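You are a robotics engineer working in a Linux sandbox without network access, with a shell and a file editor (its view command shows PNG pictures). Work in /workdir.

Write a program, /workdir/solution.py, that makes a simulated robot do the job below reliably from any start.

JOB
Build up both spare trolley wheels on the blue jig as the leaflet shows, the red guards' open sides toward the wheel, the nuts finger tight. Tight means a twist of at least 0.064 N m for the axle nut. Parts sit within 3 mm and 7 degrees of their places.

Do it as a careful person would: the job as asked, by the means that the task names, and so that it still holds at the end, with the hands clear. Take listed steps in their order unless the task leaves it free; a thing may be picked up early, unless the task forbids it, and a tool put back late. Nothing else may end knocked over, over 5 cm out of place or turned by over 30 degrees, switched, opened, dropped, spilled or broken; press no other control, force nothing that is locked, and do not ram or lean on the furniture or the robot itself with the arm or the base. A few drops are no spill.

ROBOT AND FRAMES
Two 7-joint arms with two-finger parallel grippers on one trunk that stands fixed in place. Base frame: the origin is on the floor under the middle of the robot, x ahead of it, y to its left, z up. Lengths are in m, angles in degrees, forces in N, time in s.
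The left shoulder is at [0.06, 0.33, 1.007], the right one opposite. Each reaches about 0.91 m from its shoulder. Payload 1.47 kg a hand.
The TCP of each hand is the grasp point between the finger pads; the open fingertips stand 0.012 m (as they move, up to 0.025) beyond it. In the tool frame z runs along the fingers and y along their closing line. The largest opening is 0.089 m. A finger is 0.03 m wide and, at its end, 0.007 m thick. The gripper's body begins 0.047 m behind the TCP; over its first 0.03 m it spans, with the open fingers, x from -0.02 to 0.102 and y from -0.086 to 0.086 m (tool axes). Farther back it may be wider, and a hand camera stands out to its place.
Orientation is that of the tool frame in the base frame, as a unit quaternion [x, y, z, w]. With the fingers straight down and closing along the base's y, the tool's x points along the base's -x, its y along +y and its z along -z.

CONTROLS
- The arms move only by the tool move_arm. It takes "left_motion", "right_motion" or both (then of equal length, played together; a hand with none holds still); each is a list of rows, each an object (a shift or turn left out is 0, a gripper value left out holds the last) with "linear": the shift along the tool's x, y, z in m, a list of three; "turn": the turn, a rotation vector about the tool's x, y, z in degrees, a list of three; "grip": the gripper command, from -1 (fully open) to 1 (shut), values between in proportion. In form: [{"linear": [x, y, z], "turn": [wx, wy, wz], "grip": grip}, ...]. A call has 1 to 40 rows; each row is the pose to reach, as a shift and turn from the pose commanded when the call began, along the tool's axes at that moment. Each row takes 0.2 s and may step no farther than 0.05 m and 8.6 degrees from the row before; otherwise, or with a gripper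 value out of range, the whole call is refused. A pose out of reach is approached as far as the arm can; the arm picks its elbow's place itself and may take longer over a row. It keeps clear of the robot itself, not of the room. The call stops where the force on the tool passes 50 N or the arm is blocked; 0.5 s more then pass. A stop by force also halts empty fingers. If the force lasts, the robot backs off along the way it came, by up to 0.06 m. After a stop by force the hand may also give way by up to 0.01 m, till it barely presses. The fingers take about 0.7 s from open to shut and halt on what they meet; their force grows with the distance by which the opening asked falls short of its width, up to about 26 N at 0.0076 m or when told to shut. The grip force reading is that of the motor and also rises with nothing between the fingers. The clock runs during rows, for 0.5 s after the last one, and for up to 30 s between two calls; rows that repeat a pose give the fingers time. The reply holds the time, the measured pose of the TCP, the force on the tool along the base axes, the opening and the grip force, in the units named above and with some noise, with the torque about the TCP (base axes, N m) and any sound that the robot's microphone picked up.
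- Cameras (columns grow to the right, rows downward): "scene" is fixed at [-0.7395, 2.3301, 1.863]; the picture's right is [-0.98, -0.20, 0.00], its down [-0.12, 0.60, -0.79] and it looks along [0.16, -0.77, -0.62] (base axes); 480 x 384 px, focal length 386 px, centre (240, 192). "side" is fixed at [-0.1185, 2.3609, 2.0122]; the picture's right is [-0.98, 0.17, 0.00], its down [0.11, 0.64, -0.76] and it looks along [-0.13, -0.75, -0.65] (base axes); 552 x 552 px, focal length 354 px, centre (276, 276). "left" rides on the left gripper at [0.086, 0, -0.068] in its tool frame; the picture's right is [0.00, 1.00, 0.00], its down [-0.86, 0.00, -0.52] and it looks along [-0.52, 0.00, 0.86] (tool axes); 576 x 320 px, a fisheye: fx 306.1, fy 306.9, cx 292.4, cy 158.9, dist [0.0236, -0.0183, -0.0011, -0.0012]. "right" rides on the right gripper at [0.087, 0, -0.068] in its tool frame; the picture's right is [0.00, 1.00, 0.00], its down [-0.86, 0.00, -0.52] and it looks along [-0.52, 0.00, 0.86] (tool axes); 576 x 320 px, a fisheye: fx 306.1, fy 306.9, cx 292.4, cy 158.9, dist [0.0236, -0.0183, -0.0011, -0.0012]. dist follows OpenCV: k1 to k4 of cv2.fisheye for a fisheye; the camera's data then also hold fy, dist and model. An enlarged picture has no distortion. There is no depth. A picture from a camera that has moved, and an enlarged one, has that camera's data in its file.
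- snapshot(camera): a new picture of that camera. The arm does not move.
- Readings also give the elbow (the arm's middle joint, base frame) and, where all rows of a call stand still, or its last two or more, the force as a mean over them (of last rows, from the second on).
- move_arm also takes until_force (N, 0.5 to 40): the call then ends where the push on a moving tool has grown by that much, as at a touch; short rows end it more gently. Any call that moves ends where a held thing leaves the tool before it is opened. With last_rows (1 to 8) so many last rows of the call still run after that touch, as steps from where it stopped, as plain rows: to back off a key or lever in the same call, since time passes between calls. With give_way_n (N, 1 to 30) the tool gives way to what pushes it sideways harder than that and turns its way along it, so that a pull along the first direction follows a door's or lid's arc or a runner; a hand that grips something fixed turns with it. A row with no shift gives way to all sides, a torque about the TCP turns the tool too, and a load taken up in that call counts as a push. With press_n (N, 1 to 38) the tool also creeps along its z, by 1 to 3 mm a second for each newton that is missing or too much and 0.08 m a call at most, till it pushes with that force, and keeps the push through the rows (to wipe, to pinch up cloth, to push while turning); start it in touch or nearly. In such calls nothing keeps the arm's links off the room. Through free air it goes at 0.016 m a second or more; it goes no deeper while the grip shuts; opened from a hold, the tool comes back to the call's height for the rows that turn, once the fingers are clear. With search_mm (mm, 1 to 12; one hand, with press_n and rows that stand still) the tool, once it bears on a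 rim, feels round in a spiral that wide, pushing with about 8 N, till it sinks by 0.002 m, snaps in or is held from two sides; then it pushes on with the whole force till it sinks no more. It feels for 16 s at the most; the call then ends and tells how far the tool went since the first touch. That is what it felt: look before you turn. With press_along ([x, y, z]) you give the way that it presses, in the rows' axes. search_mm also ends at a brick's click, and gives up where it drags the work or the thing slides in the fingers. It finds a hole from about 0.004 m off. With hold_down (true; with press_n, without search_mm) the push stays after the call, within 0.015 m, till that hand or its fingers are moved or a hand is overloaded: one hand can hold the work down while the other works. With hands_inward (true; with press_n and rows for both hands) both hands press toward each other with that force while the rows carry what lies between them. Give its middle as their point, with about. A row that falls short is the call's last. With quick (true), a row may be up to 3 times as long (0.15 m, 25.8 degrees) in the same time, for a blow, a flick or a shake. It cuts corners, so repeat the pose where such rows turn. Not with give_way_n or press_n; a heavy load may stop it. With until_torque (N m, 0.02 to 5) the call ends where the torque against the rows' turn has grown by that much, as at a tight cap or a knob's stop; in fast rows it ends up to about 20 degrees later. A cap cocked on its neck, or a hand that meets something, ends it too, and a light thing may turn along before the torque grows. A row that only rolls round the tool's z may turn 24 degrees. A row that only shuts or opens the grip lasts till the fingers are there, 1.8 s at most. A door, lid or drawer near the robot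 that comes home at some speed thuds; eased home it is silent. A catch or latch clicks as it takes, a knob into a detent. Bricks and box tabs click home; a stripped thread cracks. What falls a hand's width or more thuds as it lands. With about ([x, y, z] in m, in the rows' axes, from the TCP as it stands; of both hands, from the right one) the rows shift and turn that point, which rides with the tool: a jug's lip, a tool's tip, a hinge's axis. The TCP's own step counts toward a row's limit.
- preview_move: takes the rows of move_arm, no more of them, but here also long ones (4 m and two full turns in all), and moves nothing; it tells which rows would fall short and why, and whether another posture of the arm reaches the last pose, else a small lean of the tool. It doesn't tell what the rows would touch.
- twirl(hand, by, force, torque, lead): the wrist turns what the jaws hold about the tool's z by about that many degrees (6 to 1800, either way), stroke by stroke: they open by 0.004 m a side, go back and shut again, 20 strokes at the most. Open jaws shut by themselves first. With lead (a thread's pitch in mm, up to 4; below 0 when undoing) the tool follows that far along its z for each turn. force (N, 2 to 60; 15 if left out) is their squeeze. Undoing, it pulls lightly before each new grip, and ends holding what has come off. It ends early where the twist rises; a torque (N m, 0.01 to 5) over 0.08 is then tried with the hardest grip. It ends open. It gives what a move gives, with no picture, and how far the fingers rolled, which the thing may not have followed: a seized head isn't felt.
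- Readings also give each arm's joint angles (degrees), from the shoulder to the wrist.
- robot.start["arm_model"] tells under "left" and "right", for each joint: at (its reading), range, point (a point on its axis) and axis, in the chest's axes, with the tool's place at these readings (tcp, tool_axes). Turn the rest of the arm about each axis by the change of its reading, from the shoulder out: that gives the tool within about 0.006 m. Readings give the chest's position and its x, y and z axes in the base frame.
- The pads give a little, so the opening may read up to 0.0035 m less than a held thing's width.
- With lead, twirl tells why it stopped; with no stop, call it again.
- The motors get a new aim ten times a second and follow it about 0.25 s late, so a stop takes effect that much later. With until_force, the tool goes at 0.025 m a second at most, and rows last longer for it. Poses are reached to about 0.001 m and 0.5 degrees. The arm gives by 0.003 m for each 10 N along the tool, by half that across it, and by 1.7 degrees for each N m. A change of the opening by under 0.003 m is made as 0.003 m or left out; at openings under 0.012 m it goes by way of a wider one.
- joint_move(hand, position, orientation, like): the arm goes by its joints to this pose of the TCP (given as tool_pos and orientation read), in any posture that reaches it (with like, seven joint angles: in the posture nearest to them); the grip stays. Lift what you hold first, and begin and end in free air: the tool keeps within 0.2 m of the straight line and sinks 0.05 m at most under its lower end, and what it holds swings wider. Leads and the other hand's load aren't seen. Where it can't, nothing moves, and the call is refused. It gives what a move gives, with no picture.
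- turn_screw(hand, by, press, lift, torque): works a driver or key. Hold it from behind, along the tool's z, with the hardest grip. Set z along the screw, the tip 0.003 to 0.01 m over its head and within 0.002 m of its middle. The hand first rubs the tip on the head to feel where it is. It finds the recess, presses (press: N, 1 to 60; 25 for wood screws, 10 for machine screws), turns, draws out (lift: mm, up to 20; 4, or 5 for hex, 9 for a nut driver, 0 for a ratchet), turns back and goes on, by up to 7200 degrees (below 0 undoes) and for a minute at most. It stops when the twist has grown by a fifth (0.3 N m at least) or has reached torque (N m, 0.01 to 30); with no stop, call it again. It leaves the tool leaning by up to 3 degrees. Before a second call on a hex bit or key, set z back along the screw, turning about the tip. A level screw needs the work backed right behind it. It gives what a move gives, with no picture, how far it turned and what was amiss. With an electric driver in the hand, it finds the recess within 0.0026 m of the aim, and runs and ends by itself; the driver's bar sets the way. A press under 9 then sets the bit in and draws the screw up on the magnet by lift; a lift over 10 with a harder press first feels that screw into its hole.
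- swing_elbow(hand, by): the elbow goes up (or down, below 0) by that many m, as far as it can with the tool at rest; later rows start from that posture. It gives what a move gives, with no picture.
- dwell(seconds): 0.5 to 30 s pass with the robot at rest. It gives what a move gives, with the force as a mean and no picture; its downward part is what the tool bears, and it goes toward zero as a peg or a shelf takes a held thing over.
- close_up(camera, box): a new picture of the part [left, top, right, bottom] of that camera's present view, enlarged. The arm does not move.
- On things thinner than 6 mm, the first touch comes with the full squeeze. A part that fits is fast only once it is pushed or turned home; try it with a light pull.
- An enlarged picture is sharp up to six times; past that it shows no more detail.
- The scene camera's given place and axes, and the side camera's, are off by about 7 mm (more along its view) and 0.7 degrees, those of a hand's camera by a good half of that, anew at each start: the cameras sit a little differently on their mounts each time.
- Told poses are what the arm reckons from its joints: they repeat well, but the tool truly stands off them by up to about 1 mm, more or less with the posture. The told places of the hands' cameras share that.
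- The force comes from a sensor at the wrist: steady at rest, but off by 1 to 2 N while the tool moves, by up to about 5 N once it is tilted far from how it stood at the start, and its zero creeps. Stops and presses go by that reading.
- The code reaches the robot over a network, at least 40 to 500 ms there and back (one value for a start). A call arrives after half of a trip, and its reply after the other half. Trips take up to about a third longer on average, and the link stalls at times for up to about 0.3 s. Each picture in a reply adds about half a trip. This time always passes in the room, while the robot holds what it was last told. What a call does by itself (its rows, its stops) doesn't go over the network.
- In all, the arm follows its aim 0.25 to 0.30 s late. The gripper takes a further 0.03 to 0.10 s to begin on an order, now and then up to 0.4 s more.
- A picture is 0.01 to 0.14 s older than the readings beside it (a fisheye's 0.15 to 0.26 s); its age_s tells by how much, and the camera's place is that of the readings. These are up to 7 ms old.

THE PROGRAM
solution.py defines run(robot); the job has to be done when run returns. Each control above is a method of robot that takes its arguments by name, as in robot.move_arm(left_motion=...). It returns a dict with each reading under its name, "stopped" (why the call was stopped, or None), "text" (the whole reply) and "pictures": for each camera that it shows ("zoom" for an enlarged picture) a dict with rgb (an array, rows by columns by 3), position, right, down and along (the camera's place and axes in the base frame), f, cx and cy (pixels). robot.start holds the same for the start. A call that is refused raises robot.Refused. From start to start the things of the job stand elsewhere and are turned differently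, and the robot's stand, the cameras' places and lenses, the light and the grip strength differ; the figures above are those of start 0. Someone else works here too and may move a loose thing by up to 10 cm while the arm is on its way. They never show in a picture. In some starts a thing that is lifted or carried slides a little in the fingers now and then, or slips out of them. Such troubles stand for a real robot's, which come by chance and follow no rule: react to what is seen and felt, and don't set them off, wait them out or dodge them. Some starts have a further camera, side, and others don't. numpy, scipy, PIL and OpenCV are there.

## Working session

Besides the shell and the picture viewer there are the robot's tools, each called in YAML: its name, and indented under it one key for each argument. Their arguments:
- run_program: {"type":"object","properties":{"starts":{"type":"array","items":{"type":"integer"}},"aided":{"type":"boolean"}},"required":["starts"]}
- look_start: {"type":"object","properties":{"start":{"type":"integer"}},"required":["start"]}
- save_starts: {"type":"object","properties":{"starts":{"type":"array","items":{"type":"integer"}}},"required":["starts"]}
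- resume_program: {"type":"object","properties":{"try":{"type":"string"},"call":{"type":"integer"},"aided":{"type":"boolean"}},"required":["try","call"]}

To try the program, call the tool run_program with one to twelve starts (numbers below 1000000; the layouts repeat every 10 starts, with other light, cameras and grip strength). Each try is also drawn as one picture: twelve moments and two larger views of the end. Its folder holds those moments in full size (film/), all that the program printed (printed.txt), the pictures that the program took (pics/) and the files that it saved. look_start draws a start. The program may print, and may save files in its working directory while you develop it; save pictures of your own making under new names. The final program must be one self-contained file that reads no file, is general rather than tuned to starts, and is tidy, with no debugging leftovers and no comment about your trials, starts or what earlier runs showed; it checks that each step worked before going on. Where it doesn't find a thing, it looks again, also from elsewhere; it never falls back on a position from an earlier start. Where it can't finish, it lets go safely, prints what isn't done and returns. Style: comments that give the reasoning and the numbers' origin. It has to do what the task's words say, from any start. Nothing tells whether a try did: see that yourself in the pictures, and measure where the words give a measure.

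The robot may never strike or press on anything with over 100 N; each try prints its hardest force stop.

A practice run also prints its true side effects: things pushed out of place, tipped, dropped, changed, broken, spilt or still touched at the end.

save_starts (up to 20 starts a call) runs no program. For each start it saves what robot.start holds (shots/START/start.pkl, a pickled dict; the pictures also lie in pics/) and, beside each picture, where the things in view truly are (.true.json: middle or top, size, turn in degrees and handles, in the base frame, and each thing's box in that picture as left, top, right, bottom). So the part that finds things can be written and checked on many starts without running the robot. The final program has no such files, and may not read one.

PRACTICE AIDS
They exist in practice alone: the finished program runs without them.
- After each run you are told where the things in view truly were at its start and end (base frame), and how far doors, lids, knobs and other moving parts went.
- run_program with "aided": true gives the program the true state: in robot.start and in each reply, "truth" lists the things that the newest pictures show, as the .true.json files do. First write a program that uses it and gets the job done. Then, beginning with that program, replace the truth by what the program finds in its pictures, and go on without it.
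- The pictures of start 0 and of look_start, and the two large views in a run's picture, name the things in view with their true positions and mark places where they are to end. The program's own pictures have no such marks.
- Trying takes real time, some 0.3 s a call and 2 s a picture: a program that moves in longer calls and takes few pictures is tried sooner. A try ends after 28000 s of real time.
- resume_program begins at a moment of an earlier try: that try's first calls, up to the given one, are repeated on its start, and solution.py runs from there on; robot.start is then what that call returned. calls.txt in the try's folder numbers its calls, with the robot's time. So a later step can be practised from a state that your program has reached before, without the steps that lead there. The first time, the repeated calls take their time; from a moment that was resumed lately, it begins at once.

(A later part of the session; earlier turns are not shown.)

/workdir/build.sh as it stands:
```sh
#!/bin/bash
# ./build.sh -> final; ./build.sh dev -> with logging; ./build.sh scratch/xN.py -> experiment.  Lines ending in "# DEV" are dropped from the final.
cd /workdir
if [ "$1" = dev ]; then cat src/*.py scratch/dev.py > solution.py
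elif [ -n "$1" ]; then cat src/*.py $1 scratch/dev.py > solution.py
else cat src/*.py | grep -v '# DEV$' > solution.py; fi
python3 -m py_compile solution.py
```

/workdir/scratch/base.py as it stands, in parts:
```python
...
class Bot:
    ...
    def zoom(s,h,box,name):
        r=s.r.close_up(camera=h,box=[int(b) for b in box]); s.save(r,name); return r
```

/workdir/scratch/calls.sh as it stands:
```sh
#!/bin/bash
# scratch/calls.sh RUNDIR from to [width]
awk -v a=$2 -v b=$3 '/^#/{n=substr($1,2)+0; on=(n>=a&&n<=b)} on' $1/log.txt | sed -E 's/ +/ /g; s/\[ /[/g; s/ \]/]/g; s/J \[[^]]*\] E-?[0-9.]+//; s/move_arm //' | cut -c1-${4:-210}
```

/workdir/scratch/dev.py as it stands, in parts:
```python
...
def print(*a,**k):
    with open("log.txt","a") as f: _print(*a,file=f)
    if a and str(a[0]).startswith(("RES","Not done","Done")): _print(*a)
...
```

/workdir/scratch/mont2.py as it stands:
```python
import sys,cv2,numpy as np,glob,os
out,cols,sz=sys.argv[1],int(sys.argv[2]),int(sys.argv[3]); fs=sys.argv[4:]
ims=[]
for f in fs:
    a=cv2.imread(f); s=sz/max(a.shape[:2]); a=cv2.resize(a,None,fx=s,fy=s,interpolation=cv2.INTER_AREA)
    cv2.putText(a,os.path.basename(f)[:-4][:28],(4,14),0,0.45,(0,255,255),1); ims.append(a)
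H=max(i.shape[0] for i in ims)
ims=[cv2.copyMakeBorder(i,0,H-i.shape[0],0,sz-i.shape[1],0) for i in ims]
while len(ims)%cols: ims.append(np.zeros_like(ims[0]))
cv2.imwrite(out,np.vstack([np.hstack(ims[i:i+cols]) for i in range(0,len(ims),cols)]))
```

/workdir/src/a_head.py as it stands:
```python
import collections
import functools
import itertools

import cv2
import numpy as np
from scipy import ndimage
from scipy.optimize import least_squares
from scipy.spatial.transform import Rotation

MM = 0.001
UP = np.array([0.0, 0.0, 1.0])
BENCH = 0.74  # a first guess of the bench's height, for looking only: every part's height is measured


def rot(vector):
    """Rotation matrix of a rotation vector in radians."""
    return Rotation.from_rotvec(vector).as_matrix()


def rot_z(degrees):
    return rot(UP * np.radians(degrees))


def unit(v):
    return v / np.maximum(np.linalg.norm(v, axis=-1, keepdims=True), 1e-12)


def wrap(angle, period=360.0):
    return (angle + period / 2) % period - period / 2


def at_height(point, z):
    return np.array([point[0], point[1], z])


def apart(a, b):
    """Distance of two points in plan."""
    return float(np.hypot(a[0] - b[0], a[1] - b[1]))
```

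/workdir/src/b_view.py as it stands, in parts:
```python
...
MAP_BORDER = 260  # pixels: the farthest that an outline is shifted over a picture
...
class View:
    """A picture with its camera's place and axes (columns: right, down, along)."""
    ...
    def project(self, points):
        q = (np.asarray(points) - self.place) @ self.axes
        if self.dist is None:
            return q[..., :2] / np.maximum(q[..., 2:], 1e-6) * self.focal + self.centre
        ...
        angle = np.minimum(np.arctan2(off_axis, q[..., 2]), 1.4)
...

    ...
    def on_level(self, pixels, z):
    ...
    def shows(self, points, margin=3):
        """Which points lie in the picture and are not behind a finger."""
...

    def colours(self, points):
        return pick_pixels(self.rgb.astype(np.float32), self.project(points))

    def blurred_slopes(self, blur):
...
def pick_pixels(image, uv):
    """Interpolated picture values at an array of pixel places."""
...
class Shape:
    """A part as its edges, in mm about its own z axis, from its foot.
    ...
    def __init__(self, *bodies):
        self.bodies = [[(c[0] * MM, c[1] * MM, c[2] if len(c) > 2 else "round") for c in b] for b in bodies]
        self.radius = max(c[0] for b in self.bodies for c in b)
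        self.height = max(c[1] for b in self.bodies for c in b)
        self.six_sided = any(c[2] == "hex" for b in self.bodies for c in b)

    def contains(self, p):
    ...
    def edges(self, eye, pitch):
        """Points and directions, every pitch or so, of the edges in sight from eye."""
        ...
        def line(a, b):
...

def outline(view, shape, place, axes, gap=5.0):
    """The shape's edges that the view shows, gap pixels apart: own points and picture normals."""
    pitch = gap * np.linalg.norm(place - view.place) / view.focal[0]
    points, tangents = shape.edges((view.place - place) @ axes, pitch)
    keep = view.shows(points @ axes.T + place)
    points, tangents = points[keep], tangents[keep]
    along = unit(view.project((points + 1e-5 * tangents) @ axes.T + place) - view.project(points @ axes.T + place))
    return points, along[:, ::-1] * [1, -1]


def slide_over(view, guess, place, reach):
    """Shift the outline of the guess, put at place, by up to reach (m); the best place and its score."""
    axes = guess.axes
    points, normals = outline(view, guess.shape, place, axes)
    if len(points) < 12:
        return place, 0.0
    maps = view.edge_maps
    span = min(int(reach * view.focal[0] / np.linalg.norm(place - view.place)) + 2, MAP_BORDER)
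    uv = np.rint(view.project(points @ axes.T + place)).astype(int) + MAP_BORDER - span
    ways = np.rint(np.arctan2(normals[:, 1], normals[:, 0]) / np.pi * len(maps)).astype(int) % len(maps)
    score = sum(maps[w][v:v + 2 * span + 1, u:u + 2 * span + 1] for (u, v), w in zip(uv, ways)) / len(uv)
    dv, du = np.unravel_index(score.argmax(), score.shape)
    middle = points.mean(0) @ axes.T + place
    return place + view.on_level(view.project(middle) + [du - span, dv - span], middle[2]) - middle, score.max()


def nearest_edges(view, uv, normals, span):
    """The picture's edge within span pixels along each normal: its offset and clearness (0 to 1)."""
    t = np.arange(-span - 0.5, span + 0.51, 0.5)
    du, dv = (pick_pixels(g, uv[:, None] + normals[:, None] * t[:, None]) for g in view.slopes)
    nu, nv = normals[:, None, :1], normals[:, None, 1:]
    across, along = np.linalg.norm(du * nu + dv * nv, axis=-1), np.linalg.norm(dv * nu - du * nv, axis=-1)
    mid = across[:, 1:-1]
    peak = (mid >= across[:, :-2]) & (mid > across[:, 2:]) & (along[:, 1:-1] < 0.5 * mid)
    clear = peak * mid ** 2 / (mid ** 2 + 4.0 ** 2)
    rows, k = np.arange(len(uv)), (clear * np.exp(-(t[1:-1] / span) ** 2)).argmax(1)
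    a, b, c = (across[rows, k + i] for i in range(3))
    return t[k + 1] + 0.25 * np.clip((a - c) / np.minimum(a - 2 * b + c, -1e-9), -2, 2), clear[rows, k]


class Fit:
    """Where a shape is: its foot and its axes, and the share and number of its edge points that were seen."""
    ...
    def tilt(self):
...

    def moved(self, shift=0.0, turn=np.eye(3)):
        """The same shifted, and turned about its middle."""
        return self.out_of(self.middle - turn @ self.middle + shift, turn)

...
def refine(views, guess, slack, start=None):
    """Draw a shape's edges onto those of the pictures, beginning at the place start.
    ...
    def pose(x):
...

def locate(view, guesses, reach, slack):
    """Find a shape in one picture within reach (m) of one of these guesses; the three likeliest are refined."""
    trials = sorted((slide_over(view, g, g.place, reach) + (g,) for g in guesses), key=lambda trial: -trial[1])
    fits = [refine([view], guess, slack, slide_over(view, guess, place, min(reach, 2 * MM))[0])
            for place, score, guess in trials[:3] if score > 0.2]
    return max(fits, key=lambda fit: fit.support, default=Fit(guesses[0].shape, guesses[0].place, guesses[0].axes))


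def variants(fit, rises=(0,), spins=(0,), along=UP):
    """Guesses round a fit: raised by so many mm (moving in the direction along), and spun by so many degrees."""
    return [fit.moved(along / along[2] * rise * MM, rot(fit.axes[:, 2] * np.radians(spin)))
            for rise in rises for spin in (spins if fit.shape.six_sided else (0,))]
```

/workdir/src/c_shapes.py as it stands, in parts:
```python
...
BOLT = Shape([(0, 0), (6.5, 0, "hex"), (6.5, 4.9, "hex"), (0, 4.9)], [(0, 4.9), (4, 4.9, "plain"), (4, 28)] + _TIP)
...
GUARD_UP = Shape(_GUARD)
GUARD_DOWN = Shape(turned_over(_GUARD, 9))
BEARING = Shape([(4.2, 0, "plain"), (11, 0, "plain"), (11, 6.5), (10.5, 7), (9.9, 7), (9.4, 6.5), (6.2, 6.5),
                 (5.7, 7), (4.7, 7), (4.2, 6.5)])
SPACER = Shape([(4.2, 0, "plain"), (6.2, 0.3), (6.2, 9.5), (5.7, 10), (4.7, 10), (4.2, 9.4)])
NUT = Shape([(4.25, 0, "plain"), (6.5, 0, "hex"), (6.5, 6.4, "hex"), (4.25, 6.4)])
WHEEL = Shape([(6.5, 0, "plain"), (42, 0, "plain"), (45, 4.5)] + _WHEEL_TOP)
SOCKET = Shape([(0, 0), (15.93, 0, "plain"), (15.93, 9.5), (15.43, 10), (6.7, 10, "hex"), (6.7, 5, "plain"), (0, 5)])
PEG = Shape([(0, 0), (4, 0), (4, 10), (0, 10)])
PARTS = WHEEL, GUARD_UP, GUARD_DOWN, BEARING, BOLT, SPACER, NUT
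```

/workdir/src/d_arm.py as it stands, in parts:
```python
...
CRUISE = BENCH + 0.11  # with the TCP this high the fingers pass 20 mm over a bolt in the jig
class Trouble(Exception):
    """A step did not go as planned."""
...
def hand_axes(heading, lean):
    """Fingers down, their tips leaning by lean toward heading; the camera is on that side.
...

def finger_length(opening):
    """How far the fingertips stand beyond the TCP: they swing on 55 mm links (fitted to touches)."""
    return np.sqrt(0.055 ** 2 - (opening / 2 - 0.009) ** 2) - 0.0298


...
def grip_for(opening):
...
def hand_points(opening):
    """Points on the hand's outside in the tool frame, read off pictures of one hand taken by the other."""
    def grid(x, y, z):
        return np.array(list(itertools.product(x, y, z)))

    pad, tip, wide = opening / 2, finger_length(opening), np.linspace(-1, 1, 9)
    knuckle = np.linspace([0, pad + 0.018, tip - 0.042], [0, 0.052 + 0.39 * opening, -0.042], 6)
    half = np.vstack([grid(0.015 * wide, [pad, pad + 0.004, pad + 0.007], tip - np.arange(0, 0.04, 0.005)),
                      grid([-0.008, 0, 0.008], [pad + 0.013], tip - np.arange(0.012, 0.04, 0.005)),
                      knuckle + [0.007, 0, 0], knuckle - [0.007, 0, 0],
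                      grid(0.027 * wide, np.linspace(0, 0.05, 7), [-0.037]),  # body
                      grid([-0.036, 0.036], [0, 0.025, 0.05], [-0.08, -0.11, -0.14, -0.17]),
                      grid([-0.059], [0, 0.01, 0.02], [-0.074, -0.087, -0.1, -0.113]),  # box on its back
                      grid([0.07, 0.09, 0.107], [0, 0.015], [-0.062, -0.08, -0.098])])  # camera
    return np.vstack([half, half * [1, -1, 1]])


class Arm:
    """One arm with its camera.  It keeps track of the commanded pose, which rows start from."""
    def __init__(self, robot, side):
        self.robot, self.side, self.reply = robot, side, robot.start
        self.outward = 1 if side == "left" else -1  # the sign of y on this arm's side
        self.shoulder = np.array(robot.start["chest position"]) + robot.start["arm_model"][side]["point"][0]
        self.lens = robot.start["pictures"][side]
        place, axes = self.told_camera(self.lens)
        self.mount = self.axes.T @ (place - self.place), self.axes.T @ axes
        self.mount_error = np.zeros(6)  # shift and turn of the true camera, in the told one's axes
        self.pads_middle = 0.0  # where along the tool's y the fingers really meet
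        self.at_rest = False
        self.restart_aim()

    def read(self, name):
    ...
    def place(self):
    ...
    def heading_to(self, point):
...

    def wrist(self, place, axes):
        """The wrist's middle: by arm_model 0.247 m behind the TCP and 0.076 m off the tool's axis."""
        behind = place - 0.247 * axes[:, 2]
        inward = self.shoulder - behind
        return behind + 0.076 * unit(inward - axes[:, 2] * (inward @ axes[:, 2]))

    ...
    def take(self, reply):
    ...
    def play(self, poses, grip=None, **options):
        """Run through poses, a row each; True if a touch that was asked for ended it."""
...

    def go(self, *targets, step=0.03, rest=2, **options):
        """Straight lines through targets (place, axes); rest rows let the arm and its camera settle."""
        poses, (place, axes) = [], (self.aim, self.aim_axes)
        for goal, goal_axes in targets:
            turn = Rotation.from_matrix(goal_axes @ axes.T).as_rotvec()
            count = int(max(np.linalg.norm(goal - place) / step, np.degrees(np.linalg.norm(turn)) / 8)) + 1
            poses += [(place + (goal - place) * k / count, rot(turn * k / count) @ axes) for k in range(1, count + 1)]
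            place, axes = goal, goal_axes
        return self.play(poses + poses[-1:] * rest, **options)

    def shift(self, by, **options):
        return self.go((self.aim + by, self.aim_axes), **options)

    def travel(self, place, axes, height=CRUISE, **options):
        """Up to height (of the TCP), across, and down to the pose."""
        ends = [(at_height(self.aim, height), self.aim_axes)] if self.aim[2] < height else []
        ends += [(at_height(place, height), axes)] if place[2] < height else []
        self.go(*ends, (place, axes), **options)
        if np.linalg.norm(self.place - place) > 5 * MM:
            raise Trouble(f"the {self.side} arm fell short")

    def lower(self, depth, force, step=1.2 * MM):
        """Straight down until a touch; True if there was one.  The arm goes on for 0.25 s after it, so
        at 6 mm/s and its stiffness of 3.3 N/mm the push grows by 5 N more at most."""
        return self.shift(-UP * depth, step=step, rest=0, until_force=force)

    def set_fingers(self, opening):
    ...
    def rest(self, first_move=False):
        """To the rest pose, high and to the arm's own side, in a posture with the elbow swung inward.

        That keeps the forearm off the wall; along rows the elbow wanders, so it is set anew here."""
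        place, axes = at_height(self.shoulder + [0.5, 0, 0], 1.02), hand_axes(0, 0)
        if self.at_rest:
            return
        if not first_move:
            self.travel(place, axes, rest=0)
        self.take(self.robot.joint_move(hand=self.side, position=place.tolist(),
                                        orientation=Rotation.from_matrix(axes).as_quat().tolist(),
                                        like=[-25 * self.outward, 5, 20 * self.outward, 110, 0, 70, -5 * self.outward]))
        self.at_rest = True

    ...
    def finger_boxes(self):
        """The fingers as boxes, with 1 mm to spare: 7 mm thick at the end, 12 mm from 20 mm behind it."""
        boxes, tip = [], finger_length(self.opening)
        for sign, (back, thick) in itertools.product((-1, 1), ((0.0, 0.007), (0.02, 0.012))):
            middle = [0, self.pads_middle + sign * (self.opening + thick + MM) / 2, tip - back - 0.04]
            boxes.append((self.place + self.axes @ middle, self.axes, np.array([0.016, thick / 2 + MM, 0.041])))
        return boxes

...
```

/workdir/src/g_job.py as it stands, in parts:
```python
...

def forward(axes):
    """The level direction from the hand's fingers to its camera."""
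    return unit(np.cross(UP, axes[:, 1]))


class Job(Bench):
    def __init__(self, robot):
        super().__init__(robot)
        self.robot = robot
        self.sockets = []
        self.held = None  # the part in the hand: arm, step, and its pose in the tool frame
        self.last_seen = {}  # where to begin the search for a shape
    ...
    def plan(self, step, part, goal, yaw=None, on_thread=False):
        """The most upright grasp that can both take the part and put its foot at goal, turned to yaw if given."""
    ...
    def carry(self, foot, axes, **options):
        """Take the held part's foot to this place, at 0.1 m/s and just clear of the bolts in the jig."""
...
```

View /workdir/scratch/a.png

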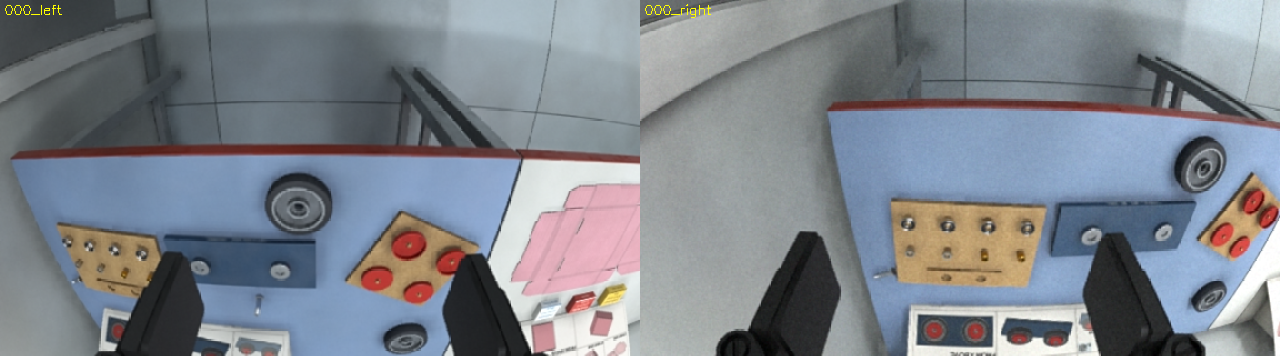

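```bash
cd /workdir
cat > scratch/x10.py <<'E'

def run(robot):
    arm = Arm(robot, "right")
    axis, axes = arm.place, arm.axes
    def tw(**k):
        r = arm.take(robot.twirl(hand="right", **k))
        print('RES', k, r['text'].split(chr(10))[-3:], (arm.place*1000).round(1), arm.read('joint angles')[-1], arm.read('torque'))
        return r['text']
    tw(by=300, force=15, torque=0.08, lead=1.25)
    for i in range(4):
        arm.go((at_height(axis, arm.aim[2]), axes), grip=grip_for(0.022))
        t = arm.lower(0.012, 3)
        z = arm.place[2]
        print('RES touch', t, z)
        arm.shift(UP * 0.004, rest=1)
        arm.go((at_height(axis, z + 0.0013), axes))
        arm.play([(arm.aim, arm.aim_axes)] * 3, grip=1)
        print('RES closed', arm.opening, arm.place, arm.read('force'))
        if 'torque asked' in tw(by=720, force=15, torque=0.08, lead=0.1): break
    arm.go((at_height(axis, z + 0.0013), arm.aim_axes), grip=grip_for(0.022))
    arm.play([(arm.aim, arm.aim_axes)] * 3, grip=1)
    print('RES closed', arm.opening, arm.read('torque'))
    for i in range(10):
        arm.go((arm.aim, arm.aim_axes @ rot_z(1.5)), rest=2)
        r = robot.snapshot(camera='right')
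        print('RES', (i+1)*1.5, arm.read('torque'), arm.read('force'), arm.opening, [(t['name'][5:], t['yaw'], t['tilt']) for t in r.get('truth', []) if t['name'] in ('axle nut', 'axle bolt') and abs(t['centre'][1]-axis[1]) < 0.02])
        if abs(arm.read('torque')[2]) > 0.14: break
    arm.set_fingers(0.022)
E
./build.sh scratch/x10.py
```

```text
(no output)
```

resume_program:
  try: "017_start54"
  call: 433
  aided: true

```text
start 54: the program ran to its end; ended at 1032 s after 27 calls; force stops 0; side effects: none; picture: runs/019_start54/film.png
truly, at the start (base frame, m): axle bolt middle [0.769, -0.276, 0.761], turned -74.0 degrees; thread guard middle [0.604, 0.176, 0.762], turned -14.0 degrees; thread guard middle [0.687, 0.155, 0.756], turned -14.0 degrees; ball bearing middle [0.54, -0.324, 0.761], turned 0.0 degrees; ball bearing middle [0.54, -0.38, 0.761], turned 0.0 degrees; brass spacer middle [0.598, -0.324, 0.763], turned 0.0 degrees; spare wheel middle [0.82, -0.086, 0.752], turned -150.0 degrees; axle bolt middle [0.82, -0.535, 0.761], turned -104.0 degrees; thread guard middle [0.583, 0.092, 0.762], turned -14.0 degrees; thread guard middle [0.666, 0.072, 0.756], turned -14.0 degrees; ball bearing middle [0.54, -0.436, 0.761], turned 0.0 degrees; ball bearing middle [0.54, -0.492, 0.761], turned 0.0 degrees; brass spacer middle [0.598, -0.38, 0.763], turned 0.0 degrees; spare wheel middle [0.868, 0.131, 0.752], turned 100.0 degrees; axle nut middle [0.598, -0.436, 0.761], turned 0.0 degrees; axle nut middle [0.598, -0.492, 0.761], turned 0.0 degrees
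truly, at the end (base frame, m): axle bolt middle [0.685, -0.07, 0.781], turned -34.0 degrees; thread guard middle [0.685, -0.2, 0.769], turned -50.0 degrees; thread guard middle [0.685, -0.2, 0.79], turned 24.0 degrees; spare wheel middle [0.685, -0.07, 0.78], turned -151.0 degrees; axle bolt middle [0.685, -0.2, 0.781], turned -94.0 degrees; thread guard middle [0.685, -0.07, 0.769], turned -38.0 degrees; thread guard middle [0.685, -0.07, 0.79], turned -16.0 degrees; spare wheel middle [0.685, -0.201, 0.78], turned 61.0 degrees; axle nut middle [0.685, -0.2, 0.799], turned -142.0 degrees; axle nut middle [0.685, -0.07, 0.799], turned -132.0 degrees; wheel jig middle [0.685, -0.135, 0.752], turned -90.0 degrees; axle parts board middle [0.598, -0.408, 0.751], turned -90.0 degrees; pink box left front ear middle [0.564, 0.426, 0.741], turned to -0.0 degrees (shut 90.0, open 0.0); wheel leaflet middle [0.998, -0.195, 0.873], turned -90.0 degrees; pink box inner wall middle [0.675, 0.372, 0.741], turned to 0.0 degrees (shut 90.0, open 0.0); pink box wall top middle [0.675, 0.399, 0.741], turned to -0.0 degrees (shut 90.0, open 0.0)
truly, parts that move: pink box left front ear turns from 90 (shut) to 0 (open) degrees: -0 at the start, -0 to -0 on the way, -0 at the end; pink box inner wall turns from 90 (shut) to 0 (open) degrees: 0 at the start, 0 to 0 on the way, 0 at the end; pink box wall top turns from 90 (shut) to 0 (open) degrees: -0 at the start, -0 to -0 on the way, -0 at the end
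RES {'by': 300, 'force': 15, 'torque': 0.08, 'lead': 1.25} ['chest axes: [[1.0, 0.0, 0.0], [0.0, 1.0, 0.0], [0.0, 0.0, 1.0]]', 'fingers rolled: 300.0', 'strokes: 3'] [ 684.4 -199.5  827.8] 109.6 [-0.03 -0.02  0.01]
RES touch True 0.8192
RES closed 0.0128 [ 0.6846 -0.2     0.8207] [0.2 0.  0.8]
RES {'by': 720, 'force': 15, 'torque': 0.08, 'lead': 0.1} ['chest axes: [[1.0, 0.0, 0.0], [0.0, 1.0, 0.0], [0.0, 0.0, 1.0]]', 'fingers rolled: 720.0', 'strokes: 7'] [ 685.1 -200.   819.8] 11.4 [-0.08  0.01  0.02]
RES touch True 0.8198
RES closed 0.0131 [ 0.6854 -0.1998  0.8205] [0.  0.4 0.6]
RES {'by': 720, 'force': 15, 'torque': 0.08, 'lead': 0.1} ['fingers rolled: 588.0', 'strokes: 6', 'stopped: the twist at the wrist rose to the torque asked for'] [ 683.5 -199.9  819.8] 9.6 [-0.04 -0.06  0.02]
RES closed 0.0131 [-0.04 -0.05  0.07]
RES 1.5 [-0.07 -0.01  0.1 ] [0.  0.4 0.7] 0.0131 [('bolt', -98.0, 1), ('nut', -147.0, 1)]
RES 3.0 [-0.1  -0.04  0.12] [-0.2  0.3  0.5] 0.0131 [('bolt', -99.0, 0), ('nut', -148.0, 1)]
RES 4.5 [-0.09 -0.01  0.14] [0.  0.2 0.8] 0.0131 [('bolt', -100.0, 0), ('nut', -149.0, 1)]
RES 6.0 [-0.1  -0.06  0.18] [-0.3  0.1  0.8] 0.0131 [('bolt', -102.0, 1), ('nut', -151.0, 1)]
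```

```bash
cd /workdir
ls runs/019_start54/pics | head; python3 - <<'E'
import json,glob
seen={}
for f in sorted(glob.glob('/workdir/runs/019_start54/**/*.true.json',recursive=True))+sorted(glob.glob('/workdir/shots/*/pics/*.true.json')):
    d=json.load(open(f))
    for t in d:
        if t['name'] not in seen and ('jig' in t['name'] or 'board' in t['name'] or 'leaflet' in t['name']):
            seen[t['name']]=t; print(t)
E
grep -h -E "truth (wheel jig|wheel leaflet|guard board|axle parts)" runs/01[79]*/log.txt | sort | uniq -c | sort -k3,4 -k1,1nr | head -40
```

```text
487_left.json
487_left.png
488_right.json
488_right.png
508_right.json
508_right.png
510_right.json
510_right.png
512_right.json
512_right.png
      1       truth axle parts board [ 0.598 -0.408  0.751] tilt 0 yaw -90.0
      1       truth axle parts board [ 0.65  -0.293  0.751] tilt 0 yaw -85.0
      1       truth axle parts board [ 0.656 -0.327  0.751] tilt 0 yaw -96.0
      1       truth axle parts board [ 0.696 -0.401  0.751] tilt 0 yaw -86.0
      1       truth guard board [0.604 0.244 0.752] tilt 0 yaw -92.0
      1       truth guard board [0.619 0.129 0.752] tilt 0 yaw -97.0
      1       truth guard board [0.628 0.268 0.752] tilt 0 yaw -97.0
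      1       truth guard board [0.631 0.255 0.752] tilt 0 yaw -100.0
      1       truth guard board [0.648 0.25  0.752] tilt 0 yaw -76.0
      4       truth wheel jig [ 0.685 -0.035  0.752] tilt 0 yaw -90.0
      2       truth wheel jig [ 0.685 -0.135  0.752] tilt 0 yaw -90.0
      1       truth wheel leaflet [ 0.993 -0.188  0.873] tilt 0 yaw -87.0
      1       truth wheel leaflet [ 0.998 -0.095  0.873] tilt 0 yaw -90.0
      1       truth wheel leaflet [ 0.998 -0.195  0.873] tilt 0 yaw -90.0
      1       truth wheel leaflet [ 1.    -0.109  0.873] tilt 0 yaw -91.0Traceback (most recent call last):
  File "<stdin>", line 6, in <module>
TypeError: string indices must be integers, not 'str'
```

```bash
cd /workdir; cat > scratch/x11.py <<'E'

def run(robot):
    arm = Arm(robot, "right")
    arm.set_fingers(0.022)
    arm.shift(UP * 0.05)
    seen = set()
    for eye, lean in (([0.56, -0.40, 0.93], 50), ([0.68, -0.135, 1.0], 25)):
        axes = hand_axes(0, lean)
        arm.travel(np.array(eye) - axes @ arm.mount[0], axes, grip=-1)
        r = robot.snapshot(camera='right')
        for t in r['truth']:
            if t['name'] not in seen and any(k in t['name'] for k in ('jig', 'board', 'leaflet')):
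                seen.add(t['name']); print('RES', {k: v for k, v in t.items() if k != 'box'})
        robot.close_up(camera='right', box=[100, 0, 480, 320])
E
./build.sh scratch/x11.py
```

```text
(no output)
```

resume_program:
  try: "017_start54"
  call: 433
  aided: true

```text
start 54: the program ran to its end; ended at 898 s after 11 calls; force stops 0; side effects: none; picture: runs/020_start54/film.png
truly, at the start (base frame, m): axle bolt middle [0.769, -0.276, 0.761], turned -74.0 degrees; thread guard middle [0.604, 0.176, 0.762], turned -14.0 degrees; thread guard middle [0.687, 0.155, 0.756], turned -14.0 degrees; ball bearing middle [0.54, -0.324, 0.761], turned 0.0 degrees; ball bearing middle [0.54, -0.38, 0.761], turned 0.0 degrees; brass spacer middle [0.598, -0.324, 0.763], turned 0.0 degrees; spare wheel middle [0.82, -0.086, 0.752], turned -150.0 degrees; axle bolt middle [0.82, -0.535, 0.761], turned -104.0 degrees; thread guard middle [0.583, 0.092, 0.762], turned -14.0 degrees; thread guard middle [0.666, 0.072, 0.756], turned -14.0 degrees; ball bearing middle [0.54, -0.436, 0.761], turned 0.0 degrees; ball bearing middle [0.54, -0.492, 0.761], turned 0.0 degrees; brass spacer middle [0.598, -0.38, 0.763], turned 0.0 degrees; spare wheel middle [0.868, 0.131, 0.752], turned 100.0 degrees; axle nut middle [0.598, -0.436, 0.761], turned 0.0 degrees; axle nut middle [0.598, -0.492, 0.761], turned 0.0 degrees
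truly, at the end (base frame, m): axle bolt middle [0.685, -0.07, 0.781], turned -34.0 degrees; thread guard middle [0.685, -0.2, 0.79], turned -39.0 degrees; spare wheel middle [0.685, -0.07, 0.78], turned -151.0 degrees; axle bolt middle [0.685, -0.2, 0.781], turned -90.0 degrees; thread guard middle [0.685, -0.07, 0.79], turned -16.0 degrees; spare wheel middle [0.685, -0.201, 0.78], turned 72.0 degrees; axle nut middle [0.685, -0.2, 0.804], turned 42.0 degrees; axle nut middle [0.685, -0.07, 0.799], turned -132.0 degrees; wheel jig middle [0.685, -0.135, 0.752], turned -90.0 degrees; pink box left front ear middle [0.564, 0.426, 0.741], turned to -0.0 degrees (shut 90.0, open 0.0); guard board middle [0.635, 0.124, 0.752], turned -104.0 degrees; pink box inner wall middle [0.675, 0.372, 0.741], turned to 0.0 degrees (shut 90.0, open 0.0); pink box wall top middle [0.675, 0.399, 0.741], turned to -0.0 degrees (shut 90.0, open 0.0); axle parts board middle [0.598, -0.408, 0.751], turned -90.0 degrees; pink box front wall middle [0.675, 0.427, 0.741], turned to -0.0 degrees (shut 90.0, open 0.0); pink box left side middle [0.564, 0.533, 0.741], turned to 0.0 degrees (shut 90.0, open 0.0)
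truly, parts that move: pink box left front ear turns from 90 (shut) to 0 (open) degrees: -0 at the start, -0 to -0 on the way, -0 at the end; pink box inner wall turns from 90 (shut) to 0 (open) degrees: 0 at the start, 0 to 0 on the way, 0 at the end; pink box wall top turns from 90 (shut) to 0 (open) degrees: -0 at the start, -0 to -0 on the way, -0 at the end; pink box front wall turns from 90 (shut) to 0 (open) degrees: -0 at the start, -0 to -0 on the way, -0 at the end; pink box left side turns from 90 (shut) to 0 (open) degrees: 0 at the start, 0 to 0 on the way, 0 at the end
RES {'name': 'axle parts board', 'centre': [0.598, -0.408, 0.751], 'size': [0.22, 0.17, 0.023], 'yaw': -90.0, 'tilt': 0, 'foot_top_z': [0.74, 0.763]}
RES {'name': 'wheel jig', 'centre': [0.685, -0.135, 0.752], 'size': [0.24, 0.1, 0.024], 'yaw': -90.0, 'tilt': 0, 'foot_top_z': [0.74, 0.764]}
RES {'name': 'guard board', 'centre': [0.635, 0.124, 0.752], 'size': [0.16, 0.16, 0.024], 'yaw': -104.0, 'tilt': 0, 'foot_top_z': [0.74, 0.764]}
```

```bash
cd /workdir; ls runs/020_start54/pics/*.png; python3 scratch/mont2.py scratch/a.png 2 640 runs/020_start54/pics/*zoom.png; python3 -c "
import json,glob,cv2
for f in glob.glob('/workdir/runs/020_start54/pics/*zoom.png'): print(cv2.imread(f).shape, json.load(open(f[:-4]+'.json')))"
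```

```text
runs/020_start54/pics/488_left.png
runs/020_start54/pics/489_right.png
runs/020_start54/pics/493_right.png
runs/020_start54/pics/494_zoom.png
runs/020_start54/pics/496_right.png
runs/020_start54/pics/497_zoom.png
(576, 576, 3) {'position': [0.6804, -0.1362, 1.0005], 'right': [0.0017, -1.0, -0.0038], 'down': [-0.9941, -0.0021, 0.1083], 'along': [-0.1083, 0.0035, -0.9941], 'f': 361.1, 'cx': 292.8, 'cy': 285.7, 'age_s': 0.175}
(576, 576, 3) {'position': [0.562, -0.4007, 0.9297], 'right': [0.0088, -1.0, 0.0017], 'down': [-0.9471, -0.0088, -0.3209], 'along': [0.3209, 0.0013, -0.9471], 'f': 361.1, 'cx': 292.8, 'cy': 285.7, 'age_s': 0.159}
```

View /workdir/scratch/a.png

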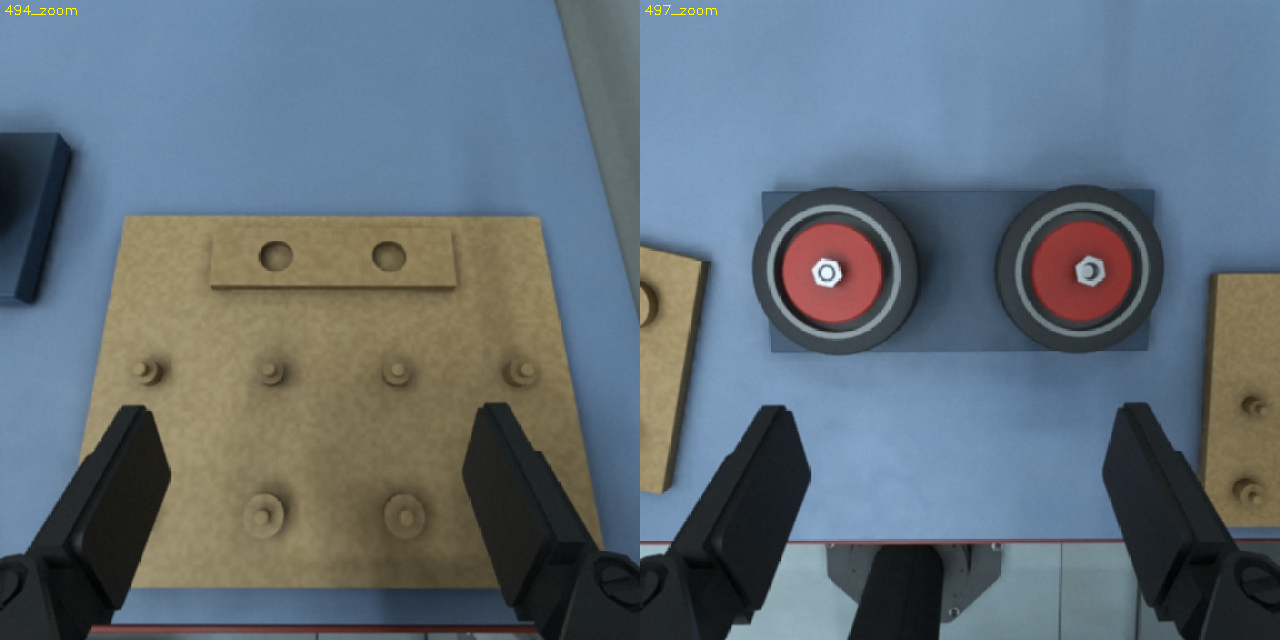

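```bash
cd /workdir; cp -r src scratch/src_v1
python3 - <<'E'
p='src/a_head.py'; s=open(p).read()
s=s.replace("from scipy import ndimage\n","from scipy import ndimage, sparse\n")
s=s.replace("from scipy.spatial.transform","from scipy.sparse.csgraph import dijkstra\nfrom scipy.spatial.transform")
s=s.replace('''    """Distance of two points in plan."""
    return float(np.hypot(a[0] - b[0], a[1] - b[1]))
''','''    """Distance in plan of two points, or of many from one."""
    return np.hypot(a[..., 0] - b[0], a[..., 1] - b[1])


def grid(x, y, z):
    return np.array(list(itertools.product(x, y, z)))
''')
open(p,'w').write(s)

p='src/b_view.py'; s=open(p).read()
s=s.replace('''    def colours(self, points):
        return pick_pixels(self.rgb.astype(np.float32), self.project(points))
''','''    def scale_at(self, point):
        """Pixels to the metre."""
        return self.focal[0] / np.linalg.norm(point - self.place)

    def shrunk(self, point, scale):
        """The same view with no more than this scale at point: coarse guesses match coarse pictures."""
        size = np.array(self.rgb.shape[1::-1])
        small = np.rint(size * min(1.0, scale / self.scale_at(point))).astype(int)
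        (f, fy), (cx, cy) = self.focal * small / size, (self.centre + 0.5) * small / size - 0.5
        rgb = cv2.resize(self.rgb, small.tolist(), interpolation=cv2.INTER_AREA)
        return View(dict(rgb=rgb, f=f, fy=fy, cx=cx, cy=cy), self.place, self.axes, self.blind)
''')
s=s.replace('''        self.six_sided = any(c[2] == "hex" for b in self.bodies for c in b)
''','''        self.size = max(2 * self.radius, self.height)
        self.six_sided = any(c[2] == "hex" for b in self.bodies for c in b)
        across = np.linspace(-1, 1, 14) * self.radius
        box = grid(across, across, np.linspace(0.04, 0.96, 9) * self.height)
        self.filling = box[self.contains(box)]
        self.hull = np.array([rot_z(angle) @ [self.radius, 0, z] for angle in range(0, 360, 15) for z in (0, self.height)])
''')
a=s.index("def outline("); b=s.index("def nearest_edges")
s=s[:a]+'''def outline(view, shape, place, axes, gap=5.0):
    """The shape's edges that the view shows, gap pixels apart: own points and picture normals."""
    points, tangents = shape.edges((view.place - place) @ axes, gap / view.scale_at(place))
    keep = view.shows(points @ axes.T + place)
    points, tangents = points[keep], tangents[keep]
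    along = unit(view.project((points + 1e-5 * tangents) @ axes.T + place) - view.project(points @ axes.T + place))
    return points, along[:, ::-1] * [1, -1]


def score_map(view, guess, reach):
    """How well the outline of a guess lies on edges when it is shifted by whole pixels, up to reach (m)."""
    points, normals = outline(view, guess.shape, guess.place, guess.axes)
    span, maps = min(int(reach * view.scale_at(guess.place)) + 2, MAP_BORDER), view.edge_maps
    score = np.zeros((2 * span + 1, 2 * span + 1), np.float32)
    uv = np.rint(view.project(guess.carry(points))).astype(int) + MAP_BORDER - span
    ways = np.rint(np.arctan2(normals[:, 1], normals[:, 0]) / np.pi * len(maps)).astype(int) % len(maps)
    for (u, v), way in zip(uv, ways):
        score += maps[way][v:v + len(score), u:u + len(score)]
    return score / max(len(uv), 24)


def slide_over(view, guess, reach):
    """Shift a guess sideways by up to reach (m); the best score and the guess moved there."""
    score = score_map(view, guess, reach)
    shift = np.array(np.unravel_index(score.argmax(), score.shape))[::-1] - len(score) // 2
    return score.max(), guess.moved(view.on_level(view.project(guess.middle) + shift, guess.middle[2]) - guess.middle)


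'''+s[b:]
s=s.replace('''    def moved(self, shift=0.0, turn=np.eye(3)):''','''    def carry(self, points):
        """Points given in the shape's own frame, in the base frame."""
        return points @ self.axes.T + self.place

    def contains(self, points):
        return self.shape.contains((points - self.place) @ self.axes)

    def moved(self, shift=0.0, turn=np.eye(3)):''')
a=s.index("def locate("); b=s.index("def variants")
s=s[:a]+'''def locate(view, guesses, reach, slack):
    """Find a shape in one picture within reach (m) of one of these guesses; the three likeliest are refined."""
    trials = sorted((slide_over(view, guess, reach) + (guess,) for guess in guesses), key=lambda trial: -trial[0])
    fits = [refine([view], guess, slack, slide_over(view, shifted, min(reach, 2 * MM))[1].place)
            for score, shifted, guess in trials[:3] if score > 0.2]
    return max(fits, key=lambda fit: fit.support, default=Fit(guesses[0].shape, guesses[0].place, guesses[0].axes))


'''+s[b:]
s+='''

def attitudes(fit, most, step, spins=(0,)):
    """Guesses round a fit: tilted to all sides by up to most degrees, step apart, and spun."""
    tilts = [rot(fit.axes @ rot_z(side)[:, 1] * np.radians(tilt)) for tilt in range(0, most + 1, step)
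             for side in np.linspace(0, 360, int(360 * np.sin(np.radians(tilt)) / step) + 1, endpoint=False)]
    return [spun.moved(turn=tilt) for spun in variants(fit, spins=spins) for tilt in tilts]


def match_pair(views, guesses, reach, rise):
    """Shift each guess by up to reach sideways and rise in height till it suits both views; best first.

    Each good place in the first picture is a line of sight, which is followed through the second."""
    matches = []
    for guess in guesses:
        first, second = (score_map(view, guess, reach + rise / 2) for view in views)
        peaks = np.argwhere((first == cv2.dilate(first, np.ones((7, 7)))) & (first > 0.15))
        peaks = peaks[np.argsort(-first[tuple(peaks.T)])[:8]]
        spots = views[0].on_level(views[0].project(guess.middle) + peaks[:, None, ::-1] - len(first) // 2,
                                  guess.middle[2] + np.linspace(-rise, rise, 33)[:, None])
        u, v = np.rint(views[1].project(spots) - views[1].project(guess.middle)).astype(int).T + len(second) // 2
        scores = first[tuple(peaks.T)] * cv2.dilate(second, np.ones((3, 3)))[v.clip(0, len(second) - 1),
                                                                             u.clip(0, len(second) - 1)]
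        matches += [(line.max(), guess, places[line.argmax()]) for line, places in zip(scores.T, spots)]
    return (guess.moved(middle - guess.middle) for _, guess, middle in sorted(matches, key=lambda match: -match[0]))


def settle_pair(views, rough):
    """The exact pose near a rough one.  Its support is that of the single views, which a joint fit
    would understate: the cameras' places disagree by a pixel or two."""
    size, fits = rough.shape.size, []
    small = [view.shrunk(rough.middle, 70 / size) for view in views]
    large = [view.shrunk(rough.middle, 160 / size) for view in views]
    guesses = attitudes(rough, 18, 6, range(0, 60, 15))
    for guess in itertools.islice(match_pair(small, guesses, 0.002 + size / 15, 0.003 + size / 15), 4):
        fit = refine(large, refine(small, guess, (0.003, 0.005, 8)), (0.002, 0.003, 6))
        fit.support = np.mean([refine([view], fit, (0.0005, 0.0005, 0)).support for view in large])
        fits.append(fit)
    return max(fits, key=lambda fit: fit.support, default=rough)
'''
open(p,'w').write(s)

p='src/c_shapes.py'; s=open(p).read()
s=s.replace('''PEG = Shape([(0, 0), (4, 0), (4, 10), (0, 10)])
PARTS = WHEEL, GUARD_UP, GUARD_DOWN, BEARING, BOLT, SPACER, NUT
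''','''PARTS = WHEEL, GUARD_UP, GUARD_DOWN, BEARING, BOLT, SPACER, NUT


@functools.lru_cache
def peg_for(shape):
    """A board's peg: a shoulder a little narrower than its part, and a pin."""
    shoulder = min(0.85 * shape.radius / MM, 20)
    return Shape([(0, 0), (shoulder, 0), (shoulder, 8), (3, 8), (3, 14), (0, 14)])
''')
open(p,'w').write(s)

p='src/d_arm.py'; s=open(p).read()
s=s.replace('''def finger_length(opening):''','''def forward(axes):
    """The level direction from the hand's fingers to its camera."""
    return unit(np.array([axes[1, 1], -axes[0, 1], 0.0]) * -1)


def way_out(axes):
    """The steepest direction along the finger pads: the hand comes and goes that way."""
    return unit(UP - axes[:, 1] * axes[2, 1])


def finger_length(opening):''')
s=s.replace("unit(np.array([axes[1, 1], -axes[0, 1], 0.0]) * -1)","unit(np.array([-axes[1, 1], axes[0, 1], 0.0]))")
a=s.index('''    """Points on the hand's outside'''); b=s.index("                      knuckle + [0.007")
s=s[:a]+'''    """Points on the hand's outside in the tool frame, read off pictures of one hand taken by the other.

    The fingers are given 0.7 mm all round for the errors of sight and of the arm."""
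    pad, tip, wide = opening / 2, finger_length(opening) + 0.0007, np.linspace(-1, 1, 11)
    knuckle = np.linspace([0, pad + 0.018, tip - 0.042], [0, 0.052 + 0.39 * opening, -0.042], 6)
    half = np.vstack([grid(0.0157 * wide, pad + np.array([-0.0007, 0.0035, 0.0077]), tip - np.arange(0, 0.04, 0.004)),
                      grid([-0.008, 0, 0.008], [pad + 0.013], tip - np.arange(0.012, 0.04, 0.005)),
'''+s[b:]
s=s.replace('''        self.pads_middle = 0.0  # where along the tool's y the fingers really meet
''','')
s=s.replace("self.pads_middle + sign","sign")
s=s.replace('''    def wrist(self, place, axes):''','''    def heading_of(self, place, axes, turned=None):
        """The hand's heading, counted so that it stays within the wrist's range: near that of the arm + turned."""
        ahead, middle = forward(axes), self.heading_to(place) + (45 * self.outward if turned is None else turned)
        return middle + wrap(np.degrees(np.arctan2(ahead[1], ahead[0])) - middle)

    def awkwardness(self, place, axes):
        """A cost, roughly in degrees of lean; infinite where the camera or the hand's back would be lower than
        the fingers.  Turning inward swings the elbow out, toward the wall, so that goes less far."""
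        lean = np.degrees(np.arctan2(axes[:, 2] @ forward(axes), -axes[2, 2]))
        aside = np.degrees(np.arcsin(min(abs(axes[2, 1]), 1.0)))
        turn = (self.heading_of(place, axes) - self.heading_to(place)) * self.outward
        if aside > 25 or not -32 < lean < 63 or not -60 <= turn <= 150:
            return np.inf
        return max(lean, -2 * lean) + 2 * aside + 0.1 * abs(turn) + 0.3 * max(turn - 60, 0)

    def wrist(self, place, axes):''')
a=s.index("    def go(self"); b=s.index("    def shift(self")
s=s[:a]+'''    def turning(self, axes, goal, goal_axes):
        """From axes, near the present ones, to those at a goal, the way round that the wrist can go.

        Returns the angle, and the axes as a function of the share of the way."""
        heading = self.heading_of(self.aim, axes, -self.read("joint angles")[6])
        swing = self.heading_of(goal, goal_axes) - heading
        tilt = Rotation.from_matrix(rot_z(-swing) @ goal_axes @ axes.T).as_rotvec()
        return abs(swing) + np.degrees(np.linalg.norm(tilt)), lambda share: rot_z(swing * share) @ rot(tilt * share) @ axes

    def go(self, *targets, step=0.03, rest=2, **options):
        """Straight lines through targets (place, axes); rest rows let the arm and its camera settle."""
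        poses, (place, axes) = [], (self.aim, self.aim_axes)
        for goal, goal_axes in targets:
            turn = Rotation.from_matrix(goal_axes @ axes.T).as_rotvec()
            count = int(max(np.linalg.norm(goal - place) / step, np.degrees(np.linalg.norm(turn)) / 8)) + 1
            poses += [(place + (goal - place) * k / count, rot(turn * k / count) @ axes) for k in range(1, count + 1)]
            place, axes = goal, goal_axes
        return self.play(poses + poses[-1:] * rest, **options)

'''+s[b:]
a=s.index("    def turning(self"); b=s.index("    def go(self")
s=s[:a]+'''    def turns_to(self, goal, goal_axes, count):
        """Axes in count steps from the present ones to those at a goal, the way round that the wrist can go."""
        swing = self.heading_of(goal, goal_axes) - self.heading_of(self.aim, self.aim_axes, -self.read("joint angles")[6])
        tilt = Rotation.from_matrix(rot_z(-swing) @ goal_axes @ self.aim_axes.T).as_rotvec()
        return [rot_z(swing * share) @ rot(tilt * share) @ self.aim_axes for share in np.linspace(0, 1, count + 1)]

'''+s[b:]
a=s.index("    def travel(self"); b=s.index("    def lower(self")
s=s[:a]+'''    def travel(self, place, axes, height=CRUISE, **options):
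        """Up to height (of the TCP), across, and down to the pose."""
        way = np.linspace(at_height(self.aim, max(self.aim[2], height)), at_height(place, max(place[2], height)), 3)
        poses = list(zip(way, self.turns_to(place, axes, 2)))[int(self.aim[2] >= height):]
        self.go(*poses, *[(place, axes)] * int(place[2] < height), **options)
        if np.linalg.norm(self.place - place) > 5 * MM:
            raise Trouble(f"the {self.side} arm fell short")

'''+s[b:]
s=s.replace('''        self.take(self.robot.joint_move(hand=self.side, position=place.tolist(),
                                        orientation=Rotation.from_matrix(axes).as_quat().tolist(),
                                        like=[-25 * self.outward, 5, 20 * self.outward, 110, 0, 70, -5 * self.outward]))
''','''        self.take(self.robot.joint_move(hand=self.side, position=place.tolist(),
                                        orientation=Rotation.from_matrix(axes).as_quat().tolist(),
                                        like=[-25 * self.outward, 5, 20 * self.outward, 110, 0, 70, -5 * self.outward]))
''')
open(p,'w').write(s)
E
grep -E "^#(1[0-9]|2[0-4]|3[3-9]|4[0-6]) " runs/017_start53/log.txt | sed -E 's/F \[[^]]*\]//' | cut -c1-130 | head -16
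```

```text
#10 t20 joint_move right  [0.5595, -0.3298, 1.0205]  op 0.0887 g 0.0 J [ 19   4 -20 103   1  73  -1] E-0.323 
#11 t23 move_arm left  [0.6474, 0.0491, 0.8977]  op 0.0887 g 0.1 J [  8  43  27  71 -19  70  10] E0.273 
#13 t26 move_arm left  [0.6371, 0.0547, 0.8254]  op 0.0887 g 0.1 J [  7  44  26  81 -20  60  12] E0.277 
#15 t28 move_arm left  [0.6728, 0.0776, 0.8201]  op 0.0887 g 0.0 J [  7  50  24  72 -21  63   7] E0.278 
#17 t31 move_arm left  [0.6427, 0.0147, 0.8199]  op 0.0887 g 0.1 J [ 13  50  24  72 -21  63  13] E0.253 
#19 t34 move_arm left  [0.6623, 0.044, 0.8198]  op 0.0887 g 0.0 J [ 15  49  16  70 -14  62  57] E0.250 
#21 t38 move_arm left  [0.6602, 0.0423, 0.8184]  op 0.0887 g 0.0 J [ 22  48   6  71  -5  61 103] E0.231 
#23 t41 move_arm left  [0.6597, 0.0425, 0.8189]  op 0.0887 g 0.0 J [ 27  48  -2  72   2  61 149] E0.218 
#33 t66 move_arm right  [0.6459, -0.1137, 0.8982]  op 0.0887 g 0.1 J [26 34 -8 82  5 65 -3] E-0.246 
#35 t69 move_arm right  [0.6309, -0.1187, 0.8197]  op 0.0887 g 0.0 J [26 36 -7 92  5 53 -3] E-0.242 
#37 t71 move_arm right  [0.6381, -0.0791, 0.816]  op 0.0887 g 0.1 J [28 40 -6 85  5 55  0] E-0.226 
#39 t74 move_arm right  [0.6628, -0.145, 0.8146]  op 0.0887 g 0.0 J [22 41 -7 85  5 55 -6] E-0.248 
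#41 t77 move_arm right  [0.6561, -0.111, 0.8134]  op 0.0887 g 0.0 J [ 33  43 -17  83  14  56  42] E-0.216 
#43 t81 move_arm right  [0.657, -0.1099, 0.8137]  op 0.0887 g 0.3 J [ 39  45 -26  82  21  58  88] E-0.197 
#45 t84 move_arm right  [0.6568, -0.1094, 0.8123]  op 0.0887 g 0.1 J [ 46  48 -36  82  30  60 133] E-0.176 
```

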